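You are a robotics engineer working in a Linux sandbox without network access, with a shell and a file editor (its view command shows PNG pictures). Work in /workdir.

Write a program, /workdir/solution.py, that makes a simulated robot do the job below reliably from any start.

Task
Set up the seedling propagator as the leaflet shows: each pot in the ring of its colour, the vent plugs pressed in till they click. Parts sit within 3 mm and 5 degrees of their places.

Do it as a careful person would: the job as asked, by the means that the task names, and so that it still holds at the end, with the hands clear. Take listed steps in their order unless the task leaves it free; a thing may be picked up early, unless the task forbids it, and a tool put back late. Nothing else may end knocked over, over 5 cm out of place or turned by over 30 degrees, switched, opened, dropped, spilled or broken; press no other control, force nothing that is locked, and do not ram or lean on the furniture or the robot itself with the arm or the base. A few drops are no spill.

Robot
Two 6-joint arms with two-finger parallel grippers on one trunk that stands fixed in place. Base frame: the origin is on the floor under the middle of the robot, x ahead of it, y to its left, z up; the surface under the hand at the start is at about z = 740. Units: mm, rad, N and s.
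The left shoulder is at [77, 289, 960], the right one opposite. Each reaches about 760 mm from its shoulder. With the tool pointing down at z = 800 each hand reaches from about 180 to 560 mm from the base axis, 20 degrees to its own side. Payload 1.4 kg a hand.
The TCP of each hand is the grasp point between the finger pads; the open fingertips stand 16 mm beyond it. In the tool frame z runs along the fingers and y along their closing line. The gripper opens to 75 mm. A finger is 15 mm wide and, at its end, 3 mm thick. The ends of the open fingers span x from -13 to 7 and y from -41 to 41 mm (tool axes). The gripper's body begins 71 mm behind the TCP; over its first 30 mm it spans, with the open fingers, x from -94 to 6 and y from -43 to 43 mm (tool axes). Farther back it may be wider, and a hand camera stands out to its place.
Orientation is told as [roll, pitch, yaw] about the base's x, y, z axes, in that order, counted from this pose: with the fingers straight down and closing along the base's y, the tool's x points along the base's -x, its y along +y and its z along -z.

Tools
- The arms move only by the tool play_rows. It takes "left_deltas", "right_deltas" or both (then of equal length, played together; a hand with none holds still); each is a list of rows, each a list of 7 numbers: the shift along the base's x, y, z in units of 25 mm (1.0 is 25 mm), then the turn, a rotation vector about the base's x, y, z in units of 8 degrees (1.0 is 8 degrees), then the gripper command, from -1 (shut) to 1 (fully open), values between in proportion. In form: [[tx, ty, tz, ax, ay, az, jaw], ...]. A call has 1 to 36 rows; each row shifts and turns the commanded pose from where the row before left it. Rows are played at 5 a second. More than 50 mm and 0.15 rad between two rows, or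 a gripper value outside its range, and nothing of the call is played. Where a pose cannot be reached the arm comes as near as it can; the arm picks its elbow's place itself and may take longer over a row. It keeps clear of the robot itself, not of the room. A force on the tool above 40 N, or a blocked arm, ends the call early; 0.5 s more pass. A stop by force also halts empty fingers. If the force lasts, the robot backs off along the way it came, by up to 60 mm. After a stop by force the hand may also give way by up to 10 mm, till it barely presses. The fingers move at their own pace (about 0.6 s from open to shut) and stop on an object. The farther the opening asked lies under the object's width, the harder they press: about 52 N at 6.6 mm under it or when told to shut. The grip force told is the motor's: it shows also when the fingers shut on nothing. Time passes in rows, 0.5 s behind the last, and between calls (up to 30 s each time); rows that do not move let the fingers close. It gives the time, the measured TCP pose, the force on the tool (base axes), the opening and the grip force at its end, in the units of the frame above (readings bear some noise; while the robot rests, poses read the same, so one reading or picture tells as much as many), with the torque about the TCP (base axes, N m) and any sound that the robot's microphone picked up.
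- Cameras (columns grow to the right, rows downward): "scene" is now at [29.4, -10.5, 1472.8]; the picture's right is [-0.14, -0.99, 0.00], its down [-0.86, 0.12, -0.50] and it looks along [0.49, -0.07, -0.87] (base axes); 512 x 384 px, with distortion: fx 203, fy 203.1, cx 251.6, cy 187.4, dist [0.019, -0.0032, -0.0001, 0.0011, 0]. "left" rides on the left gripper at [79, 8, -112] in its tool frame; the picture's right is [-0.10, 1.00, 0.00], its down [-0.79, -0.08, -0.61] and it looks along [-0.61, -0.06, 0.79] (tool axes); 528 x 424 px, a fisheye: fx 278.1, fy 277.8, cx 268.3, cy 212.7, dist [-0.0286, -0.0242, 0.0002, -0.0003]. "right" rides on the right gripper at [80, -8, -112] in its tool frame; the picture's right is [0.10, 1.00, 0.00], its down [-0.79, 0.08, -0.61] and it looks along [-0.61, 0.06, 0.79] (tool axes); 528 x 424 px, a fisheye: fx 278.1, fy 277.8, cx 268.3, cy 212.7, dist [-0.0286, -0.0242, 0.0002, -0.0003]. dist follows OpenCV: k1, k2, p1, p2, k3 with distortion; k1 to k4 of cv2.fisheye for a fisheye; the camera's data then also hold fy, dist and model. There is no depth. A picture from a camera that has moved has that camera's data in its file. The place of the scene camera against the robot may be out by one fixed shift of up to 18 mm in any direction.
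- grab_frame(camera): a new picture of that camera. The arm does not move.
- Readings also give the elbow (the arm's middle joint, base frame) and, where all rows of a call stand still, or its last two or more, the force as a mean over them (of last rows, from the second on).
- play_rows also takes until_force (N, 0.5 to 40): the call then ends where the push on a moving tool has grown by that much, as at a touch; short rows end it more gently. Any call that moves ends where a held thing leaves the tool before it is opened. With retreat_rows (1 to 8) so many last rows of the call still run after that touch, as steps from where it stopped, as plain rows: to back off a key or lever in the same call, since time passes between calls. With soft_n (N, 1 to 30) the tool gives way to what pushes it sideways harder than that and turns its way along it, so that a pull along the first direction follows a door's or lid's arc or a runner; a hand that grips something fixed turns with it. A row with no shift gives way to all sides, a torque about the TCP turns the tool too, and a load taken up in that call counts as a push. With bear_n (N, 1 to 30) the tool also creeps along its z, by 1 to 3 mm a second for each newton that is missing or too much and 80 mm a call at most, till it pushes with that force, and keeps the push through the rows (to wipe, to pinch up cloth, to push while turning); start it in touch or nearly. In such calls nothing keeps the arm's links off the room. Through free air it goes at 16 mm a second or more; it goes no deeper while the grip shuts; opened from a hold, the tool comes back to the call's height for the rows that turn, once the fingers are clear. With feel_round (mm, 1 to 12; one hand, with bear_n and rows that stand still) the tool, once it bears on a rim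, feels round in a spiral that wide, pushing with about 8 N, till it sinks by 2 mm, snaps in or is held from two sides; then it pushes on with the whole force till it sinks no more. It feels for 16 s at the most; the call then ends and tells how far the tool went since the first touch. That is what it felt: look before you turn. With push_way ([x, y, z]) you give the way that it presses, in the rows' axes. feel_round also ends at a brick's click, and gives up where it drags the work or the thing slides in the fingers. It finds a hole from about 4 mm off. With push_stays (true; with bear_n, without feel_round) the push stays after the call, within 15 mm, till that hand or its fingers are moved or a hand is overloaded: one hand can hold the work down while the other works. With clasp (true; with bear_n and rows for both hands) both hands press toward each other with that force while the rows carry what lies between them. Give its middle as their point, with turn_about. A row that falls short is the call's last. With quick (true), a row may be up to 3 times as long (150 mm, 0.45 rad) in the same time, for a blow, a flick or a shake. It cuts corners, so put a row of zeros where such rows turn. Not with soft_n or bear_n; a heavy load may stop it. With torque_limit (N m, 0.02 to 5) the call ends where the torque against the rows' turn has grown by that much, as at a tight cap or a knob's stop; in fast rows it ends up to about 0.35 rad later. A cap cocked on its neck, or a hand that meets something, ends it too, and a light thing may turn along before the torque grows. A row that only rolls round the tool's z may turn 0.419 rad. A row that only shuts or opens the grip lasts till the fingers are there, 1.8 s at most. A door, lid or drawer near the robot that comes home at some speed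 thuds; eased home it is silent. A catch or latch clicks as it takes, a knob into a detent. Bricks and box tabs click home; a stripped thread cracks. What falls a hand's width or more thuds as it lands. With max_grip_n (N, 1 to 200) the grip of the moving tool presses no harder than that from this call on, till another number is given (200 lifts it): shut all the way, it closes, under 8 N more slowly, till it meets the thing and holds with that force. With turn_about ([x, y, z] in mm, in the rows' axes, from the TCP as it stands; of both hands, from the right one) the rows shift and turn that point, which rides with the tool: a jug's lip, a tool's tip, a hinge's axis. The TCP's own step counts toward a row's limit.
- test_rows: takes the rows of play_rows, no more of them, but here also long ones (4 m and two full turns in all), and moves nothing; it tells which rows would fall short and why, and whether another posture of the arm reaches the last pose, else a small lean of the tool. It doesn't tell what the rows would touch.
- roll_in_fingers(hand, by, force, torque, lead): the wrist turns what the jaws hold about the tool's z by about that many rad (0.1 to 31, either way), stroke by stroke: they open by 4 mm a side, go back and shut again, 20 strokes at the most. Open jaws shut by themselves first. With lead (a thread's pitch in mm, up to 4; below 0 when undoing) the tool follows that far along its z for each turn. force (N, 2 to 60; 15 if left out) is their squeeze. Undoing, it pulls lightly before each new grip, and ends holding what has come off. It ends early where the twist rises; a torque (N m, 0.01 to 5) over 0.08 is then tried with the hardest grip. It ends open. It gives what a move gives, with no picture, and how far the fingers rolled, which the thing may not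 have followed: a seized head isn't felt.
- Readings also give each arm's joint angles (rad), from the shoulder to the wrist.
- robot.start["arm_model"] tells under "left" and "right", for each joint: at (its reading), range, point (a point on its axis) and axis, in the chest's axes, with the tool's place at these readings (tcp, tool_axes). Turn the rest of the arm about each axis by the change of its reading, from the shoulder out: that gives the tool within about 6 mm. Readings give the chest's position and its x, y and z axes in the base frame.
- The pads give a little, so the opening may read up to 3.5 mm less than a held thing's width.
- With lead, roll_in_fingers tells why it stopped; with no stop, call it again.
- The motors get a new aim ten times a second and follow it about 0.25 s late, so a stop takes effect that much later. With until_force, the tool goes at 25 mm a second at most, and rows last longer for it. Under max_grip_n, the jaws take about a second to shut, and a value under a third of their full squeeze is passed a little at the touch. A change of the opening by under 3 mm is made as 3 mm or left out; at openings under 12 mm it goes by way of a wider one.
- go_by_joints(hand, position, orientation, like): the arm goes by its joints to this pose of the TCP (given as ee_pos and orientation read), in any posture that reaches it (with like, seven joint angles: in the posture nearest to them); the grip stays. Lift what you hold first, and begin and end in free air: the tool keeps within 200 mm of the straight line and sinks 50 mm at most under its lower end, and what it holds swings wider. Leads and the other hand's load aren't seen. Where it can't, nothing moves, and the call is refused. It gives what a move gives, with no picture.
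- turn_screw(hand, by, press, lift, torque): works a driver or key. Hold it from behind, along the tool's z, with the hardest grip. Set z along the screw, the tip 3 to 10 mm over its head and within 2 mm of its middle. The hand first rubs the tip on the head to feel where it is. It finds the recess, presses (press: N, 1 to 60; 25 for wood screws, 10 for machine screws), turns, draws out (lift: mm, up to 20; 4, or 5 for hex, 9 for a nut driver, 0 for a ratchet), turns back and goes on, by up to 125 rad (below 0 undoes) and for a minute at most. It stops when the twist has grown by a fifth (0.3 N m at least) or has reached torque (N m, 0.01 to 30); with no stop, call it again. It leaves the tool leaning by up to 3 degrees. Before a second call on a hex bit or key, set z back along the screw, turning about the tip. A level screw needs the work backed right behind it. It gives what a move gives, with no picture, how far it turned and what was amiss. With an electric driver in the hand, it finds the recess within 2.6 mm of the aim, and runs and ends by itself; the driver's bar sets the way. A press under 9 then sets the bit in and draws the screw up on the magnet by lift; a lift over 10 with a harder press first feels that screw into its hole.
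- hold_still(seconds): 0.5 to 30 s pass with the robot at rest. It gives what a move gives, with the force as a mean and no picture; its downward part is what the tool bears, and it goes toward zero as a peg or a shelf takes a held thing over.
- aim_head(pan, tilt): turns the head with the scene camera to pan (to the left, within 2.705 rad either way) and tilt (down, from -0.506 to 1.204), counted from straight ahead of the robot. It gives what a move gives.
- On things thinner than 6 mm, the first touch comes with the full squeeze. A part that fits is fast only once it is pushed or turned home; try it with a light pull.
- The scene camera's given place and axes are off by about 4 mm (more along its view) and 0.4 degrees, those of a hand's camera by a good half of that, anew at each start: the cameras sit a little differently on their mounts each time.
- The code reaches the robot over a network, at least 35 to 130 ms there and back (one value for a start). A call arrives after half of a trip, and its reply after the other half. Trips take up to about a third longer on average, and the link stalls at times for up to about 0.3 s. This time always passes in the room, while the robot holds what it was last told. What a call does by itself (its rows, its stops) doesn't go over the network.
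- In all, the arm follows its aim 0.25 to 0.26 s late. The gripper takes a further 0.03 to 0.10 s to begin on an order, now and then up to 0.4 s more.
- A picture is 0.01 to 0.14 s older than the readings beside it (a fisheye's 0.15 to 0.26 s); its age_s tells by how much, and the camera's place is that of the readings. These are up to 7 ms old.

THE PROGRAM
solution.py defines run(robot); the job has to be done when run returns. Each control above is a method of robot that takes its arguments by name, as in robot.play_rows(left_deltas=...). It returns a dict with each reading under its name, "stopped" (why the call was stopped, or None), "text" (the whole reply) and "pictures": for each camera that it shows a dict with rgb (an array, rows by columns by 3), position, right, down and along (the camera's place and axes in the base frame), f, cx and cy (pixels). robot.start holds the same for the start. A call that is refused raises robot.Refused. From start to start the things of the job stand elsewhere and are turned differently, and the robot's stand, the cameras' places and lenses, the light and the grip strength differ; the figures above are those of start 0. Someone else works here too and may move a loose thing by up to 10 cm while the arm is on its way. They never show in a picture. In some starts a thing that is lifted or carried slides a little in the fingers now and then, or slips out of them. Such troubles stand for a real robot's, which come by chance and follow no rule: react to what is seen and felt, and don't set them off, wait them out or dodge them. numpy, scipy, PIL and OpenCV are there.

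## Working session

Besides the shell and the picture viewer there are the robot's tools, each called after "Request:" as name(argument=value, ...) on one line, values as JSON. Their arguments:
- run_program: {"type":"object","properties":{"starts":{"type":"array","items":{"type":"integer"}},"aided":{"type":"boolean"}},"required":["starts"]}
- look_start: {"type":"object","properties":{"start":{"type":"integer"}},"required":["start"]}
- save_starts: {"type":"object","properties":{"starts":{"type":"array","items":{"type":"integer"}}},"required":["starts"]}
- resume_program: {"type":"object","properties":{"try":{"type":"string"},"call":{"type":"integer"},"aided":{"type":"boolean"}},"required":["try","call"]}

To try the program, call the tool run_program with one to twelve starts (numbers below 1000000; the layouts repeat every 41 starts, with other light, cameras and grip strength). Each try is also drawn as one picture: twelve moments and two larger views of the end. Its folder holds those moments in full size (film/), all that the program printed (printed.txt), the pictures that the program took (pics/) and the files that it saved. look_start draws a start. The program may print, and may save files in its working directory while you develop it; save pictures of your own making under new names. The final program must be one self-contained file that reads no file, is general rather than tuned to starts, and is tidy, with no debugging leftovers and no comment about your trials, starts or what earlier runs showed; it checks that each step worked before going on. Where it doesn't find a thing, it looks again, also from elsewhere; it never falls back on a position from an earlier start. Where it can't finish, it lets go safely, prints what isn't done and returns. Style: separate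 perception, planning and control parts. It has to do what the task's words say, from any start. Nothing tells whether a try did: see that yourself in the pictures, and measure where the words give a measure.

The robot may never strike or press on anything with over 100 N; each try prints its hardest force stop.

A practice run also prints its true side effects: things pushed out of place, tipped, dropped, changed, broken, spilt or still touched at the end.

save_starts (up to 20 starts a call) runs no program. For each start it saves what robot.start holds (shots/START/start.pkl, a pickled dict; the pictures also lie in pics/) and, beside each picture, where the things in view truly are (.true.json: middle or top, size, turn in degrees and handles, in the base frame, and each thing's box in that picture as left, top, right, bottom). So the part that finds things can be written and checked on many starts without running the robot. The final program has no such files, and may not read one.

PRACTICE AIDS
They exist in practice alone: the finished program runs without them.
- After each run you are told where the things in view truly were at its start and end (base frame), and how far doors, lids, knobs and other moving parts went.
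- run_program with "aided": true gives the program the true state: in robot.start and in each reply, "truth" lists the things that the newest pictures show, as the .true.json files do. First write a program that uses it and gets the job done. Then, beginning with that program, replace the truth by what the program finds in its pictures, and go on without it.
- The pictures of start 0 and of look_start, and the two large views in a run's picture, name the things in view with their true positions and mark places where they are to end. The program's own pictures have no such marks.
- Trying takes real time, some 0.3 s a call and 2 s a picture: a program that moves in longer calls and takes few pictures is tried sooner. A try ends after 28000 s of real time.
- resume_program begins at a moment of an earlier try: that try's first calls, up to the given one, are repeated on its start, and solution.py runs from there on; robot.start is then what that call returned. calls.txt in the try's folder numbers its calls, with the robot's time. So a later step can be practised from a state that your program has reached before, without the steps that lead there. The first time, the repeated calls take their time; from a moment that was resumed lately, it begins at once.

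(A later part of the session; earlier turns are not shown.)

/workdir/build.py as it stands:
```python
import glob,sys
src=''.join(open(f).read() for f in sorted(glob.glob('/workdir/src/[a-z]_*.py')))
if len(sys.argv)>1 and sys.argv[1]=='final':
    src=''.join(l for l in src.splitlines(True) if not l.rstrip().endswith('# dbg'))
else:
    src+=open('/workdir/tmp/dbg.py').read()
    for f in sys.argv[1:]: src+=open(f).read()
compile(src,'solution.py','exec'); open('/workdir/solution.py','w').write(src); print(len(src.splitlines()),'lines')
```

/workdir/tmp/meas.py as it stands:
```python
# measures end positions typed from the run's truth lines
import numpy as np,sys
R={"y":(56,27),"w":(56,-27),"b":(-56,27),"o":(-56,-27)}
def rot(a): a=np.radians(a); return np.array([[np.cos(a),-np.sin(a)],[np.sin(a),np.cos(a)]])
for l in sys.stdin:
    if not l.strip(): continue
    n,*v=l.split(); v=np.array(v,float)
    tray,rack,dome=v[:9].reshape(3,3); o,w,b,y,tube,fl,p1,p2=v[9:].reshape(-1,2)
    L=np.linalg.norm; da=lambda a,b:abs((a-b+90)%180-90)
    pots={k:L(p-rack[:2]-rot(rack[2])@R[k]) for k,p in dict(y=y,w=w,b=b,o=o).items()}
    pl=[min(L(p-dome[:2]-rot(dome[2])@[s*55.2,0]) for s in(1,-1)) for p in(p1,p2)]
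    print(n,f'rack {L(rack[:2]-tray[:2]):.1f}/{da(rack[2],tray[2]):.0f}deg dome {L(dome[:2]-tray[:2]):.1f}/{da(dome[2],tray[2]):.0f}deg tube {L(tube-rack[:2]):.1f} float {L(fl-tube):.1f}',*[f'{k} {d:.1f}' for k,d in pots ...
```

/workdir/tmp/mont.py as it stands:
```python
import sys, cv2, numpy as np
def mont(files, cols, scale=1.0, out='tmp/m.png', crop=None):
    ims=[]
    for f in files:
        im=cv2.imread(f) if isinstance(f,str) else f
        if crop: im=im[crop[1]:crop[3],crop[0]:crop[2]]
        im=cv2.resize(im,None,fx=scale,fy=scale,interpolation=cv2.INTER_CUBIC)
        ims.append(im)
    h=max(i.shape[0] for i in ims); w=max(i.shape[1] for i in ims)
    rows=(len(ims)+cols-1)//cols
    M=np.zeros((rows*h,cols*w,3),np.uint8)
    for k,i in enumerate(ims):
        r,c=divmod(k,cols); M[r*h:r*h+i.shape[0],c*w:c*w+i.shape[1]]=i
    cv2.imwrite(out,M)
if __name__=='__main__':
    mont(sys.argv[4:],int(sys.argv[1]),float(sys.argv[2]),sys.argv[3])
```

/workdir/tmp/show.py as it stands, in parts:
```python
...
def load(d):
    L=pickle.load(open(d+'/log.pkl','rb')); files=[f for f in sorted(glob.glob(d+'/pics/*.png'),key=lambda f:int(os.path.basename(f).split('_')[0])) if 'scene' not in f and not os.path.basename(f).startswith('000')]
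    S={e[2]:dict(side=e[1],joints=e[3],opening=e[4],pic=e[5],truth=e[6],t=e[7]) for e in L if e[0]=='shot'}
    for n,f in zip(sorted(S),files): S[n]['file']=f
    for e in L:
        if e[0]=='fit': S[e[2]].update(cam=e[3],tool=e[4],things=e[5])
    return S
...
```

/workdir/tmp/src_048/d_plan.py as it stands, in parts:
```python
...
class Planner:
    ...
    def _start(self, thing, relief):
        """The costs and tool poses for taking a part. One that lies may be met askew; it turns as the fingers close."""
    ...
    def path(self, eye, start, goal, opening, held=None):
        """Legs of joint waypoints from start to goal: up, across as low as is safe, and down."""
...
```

```bash
cd /workdir && python tmp/meas.py <<'E'
198 283 -178 78 283 -178 -101 282 -179 -102 268 -117 245 -228 320 -128 299 -238 282 -178 283 -178 293 -125 271 -233
300 470 -133 -146 469 -132 -145 469 -133 34 499 -78 408 -144 531 -122 439 -186 469 -134 469 -133 423 -164 514 -102
310 344 -94 90 343 -94 -90 344 -93 -90 317 -38 317 -150 371 -37 370 -151 343 -93 342 -93 343 -38 344 -148
320 511 15 -92 509 13 -92 511 14 88 486 72 482 -40 539 68 536 -42 510 14 510 15 508 -41 513 69
327 614 -189 -149 613 -190 31 614 -190 31 580 -241 677 -185 553 -196 646 -137 614 -189 614 -189 661 -162 567 -219
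330 507 -183 174 506 -183 -6 507 -184 -6 449 -205 558 -214 454 -150 564 -162 506 -184 506 -184 452 -178 561 -189
E
head -5 runs/050_start300/calls.txt | cut -c1-300; grep -n -i "block\|go_by_joints\|hold_still" runs/050_start300/calls.txt | cut -c1-300; ls runs/050_start300/pics | wc -l; ls runs/050_start300/film; sed -n 100,186p src/b_models.py
```

```text
198 rack 0.0/1deg dome 1.4/0deg tube 1.0 float 1.0 y 0.2 w 0.8 b 0.3 o 1.2 plugs [0.5 0.5]
300 rack 1.4/1deg dome 1.0/0deg tube 2.0 float 1.0 y 0.5 w 2.0 b 0.6 o 0.5 plugs [0.3 0.8]
310 rack 1.0/0deg dome 1.0/0deg tube 1.0 float 1.0 y 1.0 w 1.0 b 1.4 o 1.0 plugs [1.  0.2]
320 rack 2.8/0deg dome 1.0/0deg tube 1.4 float 1.0 y 2.7 w 2.8 b 1.1 o 2.9 plugs [1.1 0.2]
327 rack 1.4/0deg dome 1.0/0deg tube 1.4 float 0.0 y 1.5 w 2.2 b 1.9 o 1.5 plugs [0.5 0.7]
330 rack 1.0/0deg dome 1.0/0deg tube 1.0 float 0.0 y 0.5 w 1.9 b 0.9 o 1.8 plugs [0.3 1.2]
1 2.6 s play_rows
2 7.2 s play_rows
3 8.5 s aim_head
4 8.6 s grab_frame
5 16.0 s play_rows
498:498 810.0 s hold_still
499:499 810.8 s go_by_joints
278
00_0s.png
01_23s.png
02_97s.png
03_125s.png
04_162s.png
05_204s.png
06_274s.png
07_342s.png
08_428s.png
09_528s.png
10_694s.png
11_839s.png


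def bevelled_box(half_x, half_y, low, high, bevel, colour, clear=False):
    sides = [rectangle(half_x - dx, half_y - bevel + dx, z) for z in (low + bevel, high - bevel) for dx in (0, bevel)]
    ends = [rectangle(half_x - bevel, half_y - bevel, z) for z in (low, high)]
    return Solid(np.vstack(sides + ends), colour, clear)


def make_tray():
    solids = [bevelled_box(101, 66, 0, RIM, 1.6, "green", clear=True), box((-100, 100), (-65, 65), (0, TRAY_FLOOR - 1))]
    grips = []
    for side in (1, -1):
        for inner_x, inner_y, top in ((97.8, 63, RIM - 0.3), (91, 55.8, LEDGE)):
            solids += [box((side * inner_x, side * 100), (-65, 65), (0, top)),
                       box((-100, 100), (side * inner_y, side * 65), (0, top))]
        grips += [Grip((side * 96, 0), 0, 10, 12, RIM), Grip((0, side * 61), np.pi / 2, 10, 12, RIM)]
    steps = [(97.8, 63, RIM, False), (97.8, 63, LEDGE, True), (91, 55.8, LEDGE, False), (91, 55.8, TRAY_FLOOR, True)]
    marks = [Mark(rectangle(x, y, z), "light", inside, FAR, 300) for x, y, z, inside in steps]
    marks += [Mark(rectangle(100.6, 65.6, RIM - 1.2), "light", True, NEAR, 200),
              Mark(rectangle(97.8, 63, RIM), "light", False, NEAR, 200)]
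    return Kind("tray", solids, marks, grips, bulk=solids[1:])


def make_rack():
    """The rack is held by a tab or, where those are out of reach, by the edge of its plate beside a hole."""
    solids, grips = [box((-89.6, 89.6), (-54.55, 54.55), (PLATE - 1, PLATE), "pale")], []
    for side in (1, -1):
        solids += [box((-3.5, 3.5), (side * 26, side * 52), (PLATE, 44))]
        solids += [box((x - 4, x + 4), (side * 46, side * 53), (0, PLATE - 1)) for x in (-84, 84)]
        grips += [Grip((0, side * 39), 0, 7, 28, 44), Grip((0, side * 39), np.pi / 2, 26, 28, 44)]
    marks = [Mark(circle(11.75, PLATE), "light", False, NEAR)]
    for colour, (x, y) in RINGS.items():
        marks += [Mark(circle(24.5, PLATE + 0.2, (x, y)), colour, True),
                  Mark(circle(19.25, PLATE + 0.2, (x, y)), colour, False, NEAR)]
        grips += [Grip((np.sign(x) * 81, y), 0, 16, 12, PLATE, cost=6),
                  Grip((x, np.sign(y) * 49), np.pi / 2, 10, 12, PLATE, cost=6)]
    disks = [(24.5, place, colour) for colour, place in RINGS.items()] + [(12.5, (0, 0), "dark")]
    disks = [Solid(np.vstack([circle(radius, z, place, 16) for z in (PLATE - 1, PLATE)]), colour)
             for radius, place, colour in disks]
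    return Kind("rack", solids, marks, grips, backdrops=[solids[0], *disks])


def make_dome():
    shell = Solid(np.vstack([rectangle(95.1, 59.6, 0), rectangle(95.1, 59.6, 10.5), rectangle(87.4, 52.8, ROOF + 0.6)]),
                  "pale", clear=True)
    marks = [Mark(rectangle(95.1, 59.6, 10.5), "light", True, FAR),
             Mark(rectangle(93.8, 59.1, 10.5), "light", False, NEAR)]
    for x in VENTS:
        marks += [Mark(circle(14, ROOF, (x, 0)), "green", True), Mark(circle(9.55, ROOF, (x, 0)), "green", False)]
    return Kind("dome", [shell, bevelled_box(6.5, 23.55, ROOF - 0.6, 100, 1.2, "green")], marks,
                [Grip((0, 0), 0, 13, 84, 100), Grip((0, 0), np.pi / 2, 47, 84, 100)], veil=shell)


def make_pot(colour):
    shade = "pale" if colour == "white" else colour
    solids = [lathe([(15.4, 0), (19.1, 33.6)], shade), lathe([(21, 33.6), (21, 43.3)], shade),
              lathe([(3, 43.3), (15, 56), (12, 68)], count=10)]
    inner, outer = circle(18.9, 43.3), circle(21, 43.3)
    marks = [Mark(inner, "light", False, 0.2, 290), Mark(inner, colour, False, within=260, steep=(0.92, 1))]
    if colour == "white":
        marks = [Mark(inner, colour, False, within=260), Mark(outer, colour, True, within=260)]
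    return Kind(colour + " pot", solids, marks, [Grip((0, 0), 0, 42, 29, 45, 30)], True).may_lie(80.5, 38.5)


def make_tube():
    solids = [lathe([(9.6, 0), (10.88, 1.2), (10.88, 43.7), (10.55, 44)], "dark")]
    marks = [Mark(circle(7.3, 42.5), "light", False, FAR, steep=(0.04, 0.9)),
             Mark(circle(8.1, 43.8), "light", False, steep=(0.9, 1))]
    return Kind("tube", solids, marks, [Grip((0, 0), 0, 22, 30, 44)], True).may_lie(90, 34, 6).may_stand_on_head(24, 44)


def make_float():
    solids = [lathe([(6.4, 0), (6.77, 0.6), (6.77, 30.1), (3.1, 31.1)], "coral"),
              lathe([(3.1, 31), (3.1, 50)], "coral"),
              lathe([(3.1, 49.5), (5.83, 51.8), (5.83, 65.3), (5.1, 66)], "coral")]
    return Kind("float", solids, [], [Grip((0, 0), 0, 12, 52, 66)], True).may_lie(90, 58, 8)


def make_plug():
    solids = [lathe([(13.8, STUB - 0.3), (13.8, 18.5), (12.3, 20)], "red"), lathe([(9, 0), (9, STUB)], "red")]
    marks = [Mark(circle(radius, 20), "dark", inside, within=210, steep=(0.3, 1))
             for radius, inside in ((9.6, True), (7.9, False))]
    plug = Kind("plug", solids, marks, [Grip((0, 0), 0, 28, 10, 20)], True, snaps=True)
    return plug.may_lie(90, 14).may_lie(50, 13).may_stand_on_head(3, 20)


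def make_deck():
```

```bash
cd /workdir && sed -n 484,509p runs/050_start300/calls.txt | tr '\n' ';'; ls runs/050_start300/pics | tail -14 | tr '\n' ' '; cat runs/050_start300/pics/$(ls runs/050_start300/pics | grep json | tail -1) | head -c 700; sed -n 230,450p src/d_plan.py
```

```text
484 793.7 s play_rows;485 794.9 s play_rows;486 796.1 s play_rows;487 797.3 s play_rows;488 797.3 s grab_frame;489 799.1 s play_rows;490 800.3 s play_rows;491 801.4 s play_rows;492 802.6 s play_rows;493 802.7 s grab_frame;494 804.4 s play_rows;495 805.6 s play_rows;496 806.7 s play_rows;497 808.4 s play_rows;498 810.0 s hold_still;499 810.8 s go_by_joints;500 812.2 s play_rows;501 813.1 s play_rows;502 814.3 s play_rows;503 815.9 s play_rows;504 816.0 s grab_frame;505 819.7 s play_rows;506 827.5 s play_rows;507 833.0 s play_rows;508 833.0 s grab_frame;509 838.9 s play_rows;523_left.json 523_left.png 525_left.json 525_left.png 527_left.json 527_left.png 532_left.json 532_left.png 537_left.json 537_left.png 549_left.json 549_left.png 553_right.json 553_right.png {"position": [322.5, -230.5, 999.6], "right": [-0.5899, 0.8071, -0.023], "down": [0.3471, 0.2791, 0.8953], "along": [0.729, 0.5202, -0.4449], "f": 278.1, "cx": 268.3, "cy": 212.7, "fy": 277.8, "dist": [-0.0286, -0.0242, 0.0002, -0.0003], "model": "fisheye", "age_s": 0.247}        self.scene, self.eyes, self.ground = scene, eyes, Ground(scene.things, leaflets)
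        self.reaches = {eye: Reach(eye) for eye in eyes}

    def relief(self, moved=None, without=()):
        return Relief(self.ground, [thing for thing in self.scene.things if thing not in without], moved)

    def shun(self, eye, tool):
        self.reaches[eye].shunned.append(tool)

    # Moves

    def _ends(self, thing, pose, relief, gap=APPROACH_GAP, fine=False, way=UP):
        """The costs and tool poses at one end of a part's move, for each arm and hold."""
        holds = holds_of(thing.kind, thing.rest)
        found = [reach.best_tools(holds, pose, relief, gap, fine, way=way) for reach in self.reaches.values()]
        return np.array([costs for costs, _ in found]), np.array([tools for _, tools in found])

    def _start(self, thing, relief):
        """The costs and tool poses for taking a part. One that lies may be met askew; it turns as the fingers close."""
        grip, way = thing.rest.grips[0], way_off(thing)
        costs, tools = self._ends(thing, thing.world, relief, way=way)
        pivot = make_pose(carry(thing.world @ inverse(thing.rest.pose), [*grip.place, 0]))
        for skew in (skew for skew in SKEWS if thing.rest.lies and grip.opening(12 + grip.extra_gap(skew)) < WIDEST):
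            pose = pivot @ make_pose(axes=about_z(skew)) @ inverse(pivot) @ thing.world
            other_costs, other_tools = self._ends(thing, pose, relief, APPROACH_GAP + grip.extra_gap(skew), way=way)
            better = other_costs + SKEW_COST * abs(skew) < costs
            costs[better], tools[better] = other_costs[better] + SKEW_COST * abs(skew), other_tools[better]
        return costs, tools

    def _strains(self, thing, poses, fine):
        holds = holds_of(thing.kind, thing.rest)
        return np.stack([reach.least_strains(holds, poses, fine) for reach in self.reaches.values()], 1)

    def _move(self, thing, start, end, later, seat):
        """The move with the arm and hold that suit both its ends best; later is the cost of what must follow it."""
        costs = start[0] + end[0] + later
        arm, k = np.unravel_index(np.argmin(costs), costs.shape)
        grip = holds_of(thing.kind, thing.rest).grips[k]
        return Move(costs[arm, k], thing, self.eyes[arm], grip, start[1][arm, k], end[1][arm, k], seat)

    def _relay(self, thing, start, spots, relief, onward):
        """The best move to one of some free spots, given what the way on from there costs with each arm and hold."""
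        strains = self._strains(thing, spots, False)
        tolls = RELAY_COST + 0.002 * length(spots[:, :3, 3] - thing.world[:3, 3])
        bounds = (start[0] + strains).min((1, 2)) + (strains + onward).min((1, 2)) + tolls
        best = self._move(thing, start, start, np.inf, Seat(None, thing.world))
        for tried, k in enumerate(np.argsort(bounds)[:300]):
            if bounds[k] + 0.2 + 0.03 * tried >= best.cost:
                break
            end = self._ends(thing, spots[k], relief)
            later = (end[0] + onward).min() + tolls[k]
            best = cheapest([best, self._move(thing, start, end, later, Seat(None, spots[k]))])
        return best

    def _toward(self, thing, seat, relief):
        """The move straight to a seat, or to a free spot from which the part is taken anew."""
        start = self._start(thing, relief)
        if thing.rest is not thing.kind.rests[0]:
            best = self._righting(thing, start, relief, 30)
            return best if np.isfinite(best.cost) else self._righting(thing, start, relief, 16)
        end = self._ends(thing, seat.world, relief, RELEASE_GAP, True)
        best = self._move(thing, start, end, 0, seat)
        for room, worth_it in ((30, start[0].min() + end[0].min() + RELAY_COST), (16, 1000)):
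            if best.cost > worth_it:
                spots = relief.free_spots(thing.kind, thing.rest, room)
                best = cheapest([best, self._relay(thing, start, spots, relief, end[0])])
        return best

    def _righting(self, thing, start, relief, room):
        """The move that turns a fallen part a quarter turn toward upright, or first lays it where that is easier."""
        kind, rest = thing.kind, thing.rest
        spots = relief.free_spots(kind, kind.rests[1 if rest.is_upturned else 0], room)
        best = self._relay(thing, start, spots, relief, 0)
        if best.cost > start[0].min() + 2 * RELAY_COST and len(spots):
            easiest = spots[np.unique(self._strains(thing, spots, False).argmin(0))]
            onward = np.min([self._ends(thing, spot, relief)[0] for spot in easiest], 0) + RELAY_COST
            best = cheapest([best, self._relay(thing, start, relief.free_spots(kind, rest, room), relief, onward)])
        return best

    def _with_clearing(self, thing, plan):
        """The move that a plan gives or, if it is much better without some small parts, a move of one of those."""
        best = plan(self.relief(thing))
        loose = [one for one in self.scene.things if one.kind.is_round and not one.parent and one is not thing]
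        if best.cost < 3 * CLEARING_COST or not loose:
            return best
        bare = plan(self.relief(thing, loose))
        points = hand_points(bare.opening)
        footprint = carry(bare.seat.world, thing.rest.sole(8))
        needed = np.vstack([carry(bare.start, points), carry(bare.end, points), footprint])

        def room(kind, poses):
            low = needed[needed[:, 2] < TABLE + kind.height + 3, :2]
            return length(poses[..., None, :2, 3] - low).min(-1, initial=np.inf) - kind.vertices[:, 0].max()

        blockers = [other for other in loose if room(other.kind, other.world) < 20]
        cost = bare.cost + CLEARING_COST * len(blockers)
        moves = []
        for other in blockers if cost < best.cost else []:
            relief = self.relief(other)
            spots = relief.free_spots(other.kind, other.rest, 20)
            spots = spots[room(other.kind, spots) > 32]
            moves.append(self._relay(other, self._start(other, relief), spots, relief, 0))
        return cheapest(moves) if any(np.isfinite(move.cost) for move in moves) else best

    def move(self, thing, seat):
        """The next move on a part's way to its seat."""
        return self._with_clearing(thing, lambda relief: self._toward(thing, seat, relief))

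    def first_of(self, seats):
        """The next move for several parts whose order is free: that of the part which would lose most by waiting."""
        moves = [self.move(thing, seat) for thing, seat in seats.items()]
        others = [thing for thing in self.scene.things if thing not in seats]

        def loss(thing, move):
            placed = [Thing(other.kind, pose=seat.world) for other, seat in seats.items() if other is not thing]
            last = self._toward(thing, seats[thing], Relief(self.ground, others + placed, thing))
            return min(last.cost, 50) - move.cost - (CLEARING_COST if move.thing is not thing else 0)

        return moves[np.argmax([loss(*pair) for pair in zip(seats, moves)])] if len(moves) > 1 else moves[0]

    def pair_off(self, things, seats):
        """The order of two like seats in which they suit two like parts best."""
        return min((seats, seats[::-1]),
                   key=lambda order: sum(min(self.move(*pair).cost, 50) for pair in zip(things, order)))

    def tray_move(self, tray, places):
        """A move of the empty tray to a spot that the arms reach much better, or None if it is well where it is."""
        relief = self.relief(tray)
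        spots = np.concatenate([[tray.world], relief.free_spots(tray.kind, tray.rest, 26)])
        totals = 0.01 * length(spots[:, :3, 3] - spots[0, :3, 3])
        totals[0] += 30 * (way_off(tray) is ASLANT)
        for thing, place in places.items():
            taking = np.minimum(self._start(thing, self.relief(thing))[0], 30)
            seating = np.minimum(self._strains(thing, spots @ place, True), 30)
            totals += np.minimum((taking + seating).min((1, 2)), taking.min() + seating.min((1, 2)) + RELAY_COST + 0.5)
        self.totals = totals  # dbg
        start = self._start(tray, relief)
        best = cheapest(self._move(tray, start, self._ends(tray, spots[k], relief), totals[k] + TRAY_COST,
                                   Seat(None, spots[k])) for k in np.argsort(totals)[:40])
        return best if best.cost < totals[0] else None

    @staticmethod
    def _hold_now(move):
        return Holds(move.thing.kind, [(move.grip, inverse(move.thing.world) @ move.eye.tool.world)])

    def seating(self, move, seat):
        """The cost and the tool's pose for putting a part on a seat as it is held now."""
        costs, tools = self.reaches[move.eye].best_tools(self._hold_now(move), seat.world, self.relief(move.thing),
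                                                         RELEASE_GAP, True, leeway=3 if seat.parent else 9)
        return costs[0], tools[0]

    def aside(self, move):
        """A free spot nearby at which a part can be set down as it is held now, or None."""
        kind, relief = move.thing.kind, self.relief(move.thing)
        for rest, room in itertools.product(kind.rests, (30, 16, 10)):
            spots = relief.free_spots(kind, rest, room, rest.below(move.start @ inverse(move.hold)))
            costs = 0.01 * length(spots[:, :3, 3] - move.thing.world[:3, 3])
            costs += self.reaches[move.eye].least_strains(self._hold_now(move), spots, False)[:, 0]
            for seat in (Seat(None, spots[k]) for k in np.argsort(costs)[:60]):
                if np.isfinite(self.seating(move, seat)[0]):
                    return seat
        return None

    # Viewpoints

    @staticmethod
    def _riding_points(opening, held):
        load = [held.kind.rests[0].sole(0), held.kind.hull.vertices] if held else []
        return np.vstack([hand_points(round(opening)), *(carry(held.pose, points) for points in load)])

    def _view_costs(self, shot, thing, tools, held=None):
        costs = self.reaches[shot.eye].strain(tools, False)
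        costs += self.relief(held).crowding(make_pose(-15 * UP) @ tools, self._riding_points(shot.opening, held))
        costs += 3 * ramp(unit(carry(tools, shot.eye.camera.pose[:3, 3]) - thing.middle)[:, 2], np.cos(35 * DEG), 1)
        for k in np.flatnonzero(np.isfinite(costs)):
            costs[k] += 6 * (1 - self.scene.would_see(shot, tools[k], thing))
        return costs

    def outlooks(self, thing, shots, count=3):
        """Arms and poses from which an empty hand sees a thing well, each from another side; shots give the cameras."""
        place, tools = thing.middle, []
        above = max(SAFE_HEIGHT + 15 - place[2], thing.kind.height / 2 + 70)
        for yaw, tilt, back in itertools.product(range(-90, 91, 30), (-35, -15, 5, 25, 45), (0, 40)):
            axes = about_z(yaw * DEG) @ about_y(-tilt * DEG) @ FINGERS_DOWN
            way = axes[:, 2] / axes[2, 2] * above + back * unit(axes[:, 0] * [1, 1, 0])
            tools.append(make_pose(place + way, axes))
        tools, found = np.array(tools), []
        costs = np.array([self._view_costs(shot, thing, tools) for shot in shots])
        cameras = carry(tools, shots[0].eye.camera.pose[:3, 3])
        while len(found) < count and np.isfinite(costs.min()):
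            arm, k = np.unravel_index(np.argmin(costs), costs.shape)
            found.append((shots[arm].eye, tools[k]))
            costs += 6 * ramp(length(cameras - cameras[k]), 200, 40)
        return found

    def beside(self, shot, held, tool, thing):
        """A pose near a given one from which the camera sees a thing past the large part that the hand holds."""
        tools = np.array([shifted(tool, way) for reach in (90, 150) for way in circle(reach, 0, count=8)] + [tool])
        costs = self._view_costs(shot, thing, tools, held) + 0.006 * length(tools[:, :3, 3] - tool[:3, 3])
        return tools[np.argmin(costs)] if np.isfinite(costs.min()) else tool

    # Paths

    def path(self, eye, start, goal, opening, held=None):
        """Legs of joint waypoints from start to goal: up, across as low as is safe, and down."""
        relief, points = self.relief(held), self._riding_points(opening, held)
        lowest, tries = min(eye.tool_at(start)[2, 3], eye.tool_at(goal)[2, 3], 1050), []

        def climb(joints, height):
            tool = eye.tool_at(joints)
            tools = np.array([shifted(tool, z * UP) for z in np.linspace(0, max(height - tool[2, 3], 0), 8)])
            return eye.arm.within(eye.joints_for(tools), min(EASY_ELBOW, joints[2]))

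        for height in np.arange(lowest, 1060, 12):
            up, down = climb(start, height), climb(goal, height)
            across = np.linspace(up[-1], down[-1], 40)
            room = relief.headroom(np.array([eye.tool_at(joints) for joints in across]), points)[:, -1].min()
            tries.append((min(room, 22), -height, [up, across, down[::-1]]))
            if room > 22:
                break
        return max(tries, key=lambda entry: entry[:2])[2]
```

```bash
cd /workdir && ls runs/050_start300/pics | grep png | tail -12 | tr '\n' ' '; python - <<'E'
import sys,glob; sys.path.insert(0,'tmp')
from mont import mont
f=sorted(glob.glob('runs/050_start300/pics/*.png'))[-8:]
mont(f,4,0.62)
import json
for x in f: j=json.load(open(x[:-3]+'json')); print(x[-13:],j['position'],j['along'])
E
```

```text
496_right.png 505_right.png 509_left.png 511_left.png 517_left.png 523_left.png 525_left.png 527_left.png 532_left.png 537_left.png 549_left.png 553_right.png /517_left.png [526.3, 87.5, 804.8] [0.7808, -0.5674, -0.2615]
/523_left.png [526.8, 87.9, 800.4] [0.7826, -0.5679, -0.255]
/525_left.png [524.1, 89.6, 812.8] [0.7782, -0.5659, -0.2723]
/527_left.png [431.8, 8.3, 937.5] [0.6564, -0.7018, -0.2767]
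/532_left.png [424.1, 3.9, 911.0] [0.6604, -0.701, -0.269]
/537_left.png [425.0, 2.7, 899.8] [0.6631, -0.7015, -0.2612]
/549_left.png [425.3, 2.4, 919.6] [0.6676, -0.6972, -0.2608]
553_right.png [322.5, -230.5, 999.6] [0.729, 0.5202, -0.4449]
```

View /workdir/tmp/m.png

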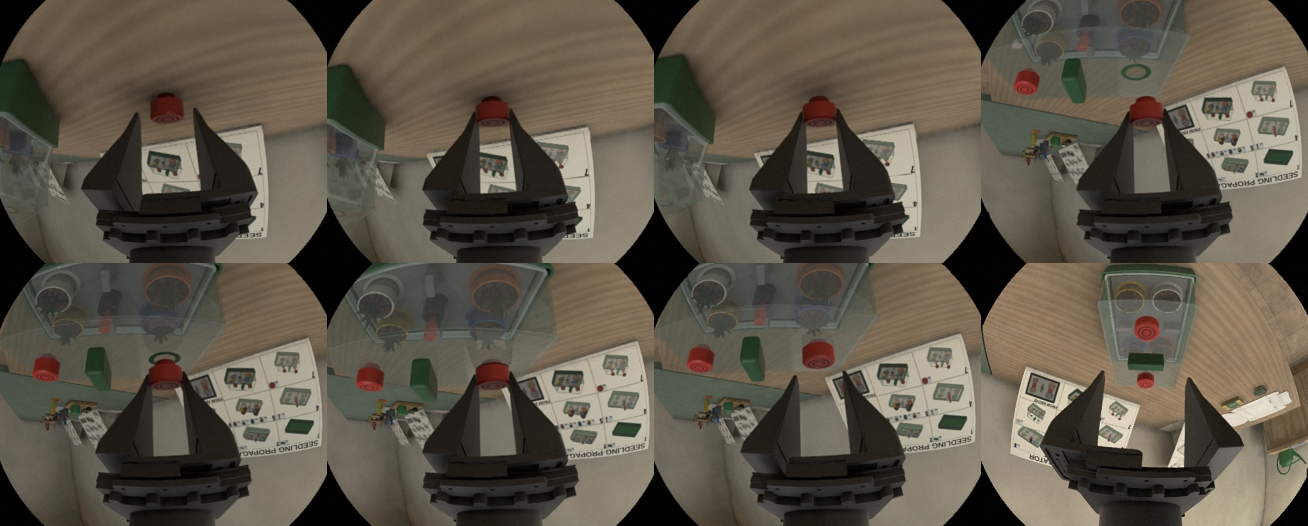

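```bash
cd /workdir && cp solution.py tmp/final_050.py && md5sum tmp/final_050.py runs/050_start300/solution.py && cat > solution.py <<'E'
def run(robot):
    print(robot.start["text"])
E
```

```text
ea5a98ecb014e767d7e2d2b8c1527519  tmp/final_050.py
ea5a98ecb014e767d7e2d2b8c1527519  runs/050_start300/solution.py
```

Request:
resume_program(try="050_start300", call=497, aided=true)

```text
start 300: the program ran to its end; ended at 808 s after 0 calls; force stops 0; side effects: dome vent is still touched; picture: runs/051_start300/film.png
truly, at the start (base frame, mm): green water tray middle [469.0, -133.0, 757.0], turned -145.0 degrees; grey pot rack middle [700.0, -217.0, 762.0], turned -106.0 degrees; clear dome middle [624.0, 114.0, 790.0], turned 11.0 degrees; orange seedling pot middle [394.0, -462.0, 774.0], turned -4.0 degrees; white seedling pot middle [738.0, -369.0, 773.0], turned -36.0 degrees; blue seedling pot middle [460.0, -324.0, 774.0], turned -12.0 degrees; yellow seedling pot middle [559.0, -341.0, 773.0], turned 32.0 degrees; black gauge tube middle [407.0, 163.0, 762.0], turned 4.0 degrees; orange float middle [386.0, 34.0, 773.0], turned 74.0 degrees; red vent plug middle [456.0, 142.0, 750.0], turned 51.0 degrees; red vent plug middle [629.0, 2.0, 750.0], turned -148.0 degrees; white seedling box right front ear middle [417.0, 413.0, 741.0], turned to -0.0 degrees (shut 90.0, open 0.0); white seedling box inner wall middle [372.0, 520.0, 741.0], turned to 0.0 degrees (shut 90.0, open 0.0); white seedling box wall top middle [395.0, 520.0, 741.0], turned to -0.0 degrees (shut 90.0, open 0.0); white seedling box front wall middle [419.0, 520.0, 741.0], turned to -0.0 degrees (shut 90.0, open 0.0); sealed seedling dish middle [445.0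, 320.0, 748.0], turned 90.0 degrees
truly, at the end (base frame, mm): green water tray middle [470.0, -133.0, 757.0], turned -146.0 degrees; grey pot rack middle [469.0, -132.0, 766.0], turned -145.0 degrees; clear dome middle [469.0, -134.0, 816.0], turned 34.0 degrees; orange seedling pot middle [499.0, -78.0, 778.0], turned 46.0 degrees; white seedling pot middle [408.0, -144.0, 777.0], turned 73.0 degrees; blue seedling pot middle [531.0, -122.0, 778.0], turned -53.0 degrees; yellow seedling pot middle [439.0, -186.0, 777.0], turned 66.0 degrees; black gauge tube middle [469.0, -134.0, 766.0], turned -82.0 degrees; orange float middle [469.0, -133.0, 781.0], turned 34.0 degrees; red vent plug middle [424.0, -165.0, 848.0], turned 26.0 degrees; red vent plug middle [514.0, -102.0, 848.0], turned -158.0 degrees; propagator leaflet middle [896.0, -140.0, 873.0], turned -90.0 degrees; moss brick middle [565.0, 320.0, 748.0], turned -2.0 degrees; sealed seedling dish middle [445.0, 320.0, 748.0], turned 90.0 degrees
truly, parts that move: white seedling box right front ear turns from 90 (shut) to 0 (open) degrees: -0 at the start, -0 to -0 on the way, -0 at the end; white seedling box inner wall turns from 90 (shut) to 0 (open) degrees: 0 at the start, 0 to 0 on the way, 0 at the end; white seedling box wall top turns from 90 (shut) to 0 (open) degrees: -0 at the start, -0 to -0 on the way, -0 at the end; white seedling box front wall turns from 90 (shut) to 0 (open) degrees: -0 at the start, -0 to -0 on the way, -0 at the end; white seedling box right side turns from 90 (shut) to 0 (open) degrees: 0 at the start, 0 to 0 on the way, 0 at the end; white seedling box right back ear turns from 90 (shut) to 0 (open) degrees: 0 at the start, 0 to 0 on the way, 0 at the end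; white seedling box right lid wing turns from 90 (shut) to 0 (open) degrees: 0 at the start, 0 to 0 on the way, 0 at the end
time: 808.4
left_ee_pos: [518.2, -93.0, 858.0]
left_orientation: [0.003, -0.66, -0.749]
left_contact_force: [1.3, -0.9, 1.4]
left_wrist_torque: [-0.05, 0.16, 0.03]
left_opening: 26.3
left_gripper_force: 57.8
left_joint angles: [0.705, 0.991, 0.0, 0.939, 0.553, 1.548, -0.035]
left_elbow: [243.0, 144.0, 1104.9]
right_ee_pos: [231.6, -433.6, 1004.4]
right_orientation: [-0.017, -0.016, -0.002]
right_contact_force: [-0.4, -0.4, 0.0]
right_wrist_torque: [0.01, -0.02, -0.02]
right_opening: 38.5
right_gripper_force: 0.1
right_joint angles: [-0.552, -0.087, 0.0, 1.81, 1.396, 1.578, -0.548]
right_elbow: [57.9, -299.1, 1222.9]
left joints allow a turn about the tool's z of: [1.92, -2.094]
chest position: [-0.1, 0.0, 960.2]
chest axes: [[1.0, 0.0, 0.0], [0.0, 1.0, 0.0], [0.0, 0.0, 1.0]]
head pan, tilt: [0.0, 0.852]
heard: snap
stops so far: 1
stopped in row 3 (left hand): the arm was blocked; the commanded pose is now the measured one
```

```bash
cd /workdir && python build.py && python - <<'E'
import glob,re,collections
last=collections.defaultdict(list); used=set()
for d in glob.glob('runs/*_start*'):
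    m=re.match(r'runs/(\d+)_start(\d+)',d); used.add(int(m[2]))
    if int(m[1])>=41: last[int(m[2])%41].append(int(m[1]))
print({k:sorted(last[k]) for k in range(41)})
print(sorted(u for u in used if u>260))
E
df -h /workdir | tail -1
```

```text
2371 lines
{0: [43], 1: [43], 2: [43, 50], 3: [43], 4: [43, 48], 5: [42, 43], 6: [43], 7: [43], 8: [44], 9: [44], 10: [44], 11: [42, 44], 12: [41, 44], 13: [41, 44, 50, 51], 14: [41, 44], 15: [41, 44], 16: [41, 45], 17: [41], 18: [41], 19: [41], 20: [41], 21: [41], 22: [42], 23: [42, 50], 24: [42], 25: [42], 26: [42], 27: [42], 28: [42, 48], 29: [42], 30: [45], 31: [45], 32: [45], 33: [45, 50], 34: [45, 47, 47, 48, 48, 50], 35: [49], 36: [49], 37: [49], 38: [49], 39: [49], 40: [49, 50]}
[261, 262, 274, 291, 300, 310, 320, 327, 330]
/dev/vda        252G   11G   72G  13% /
```

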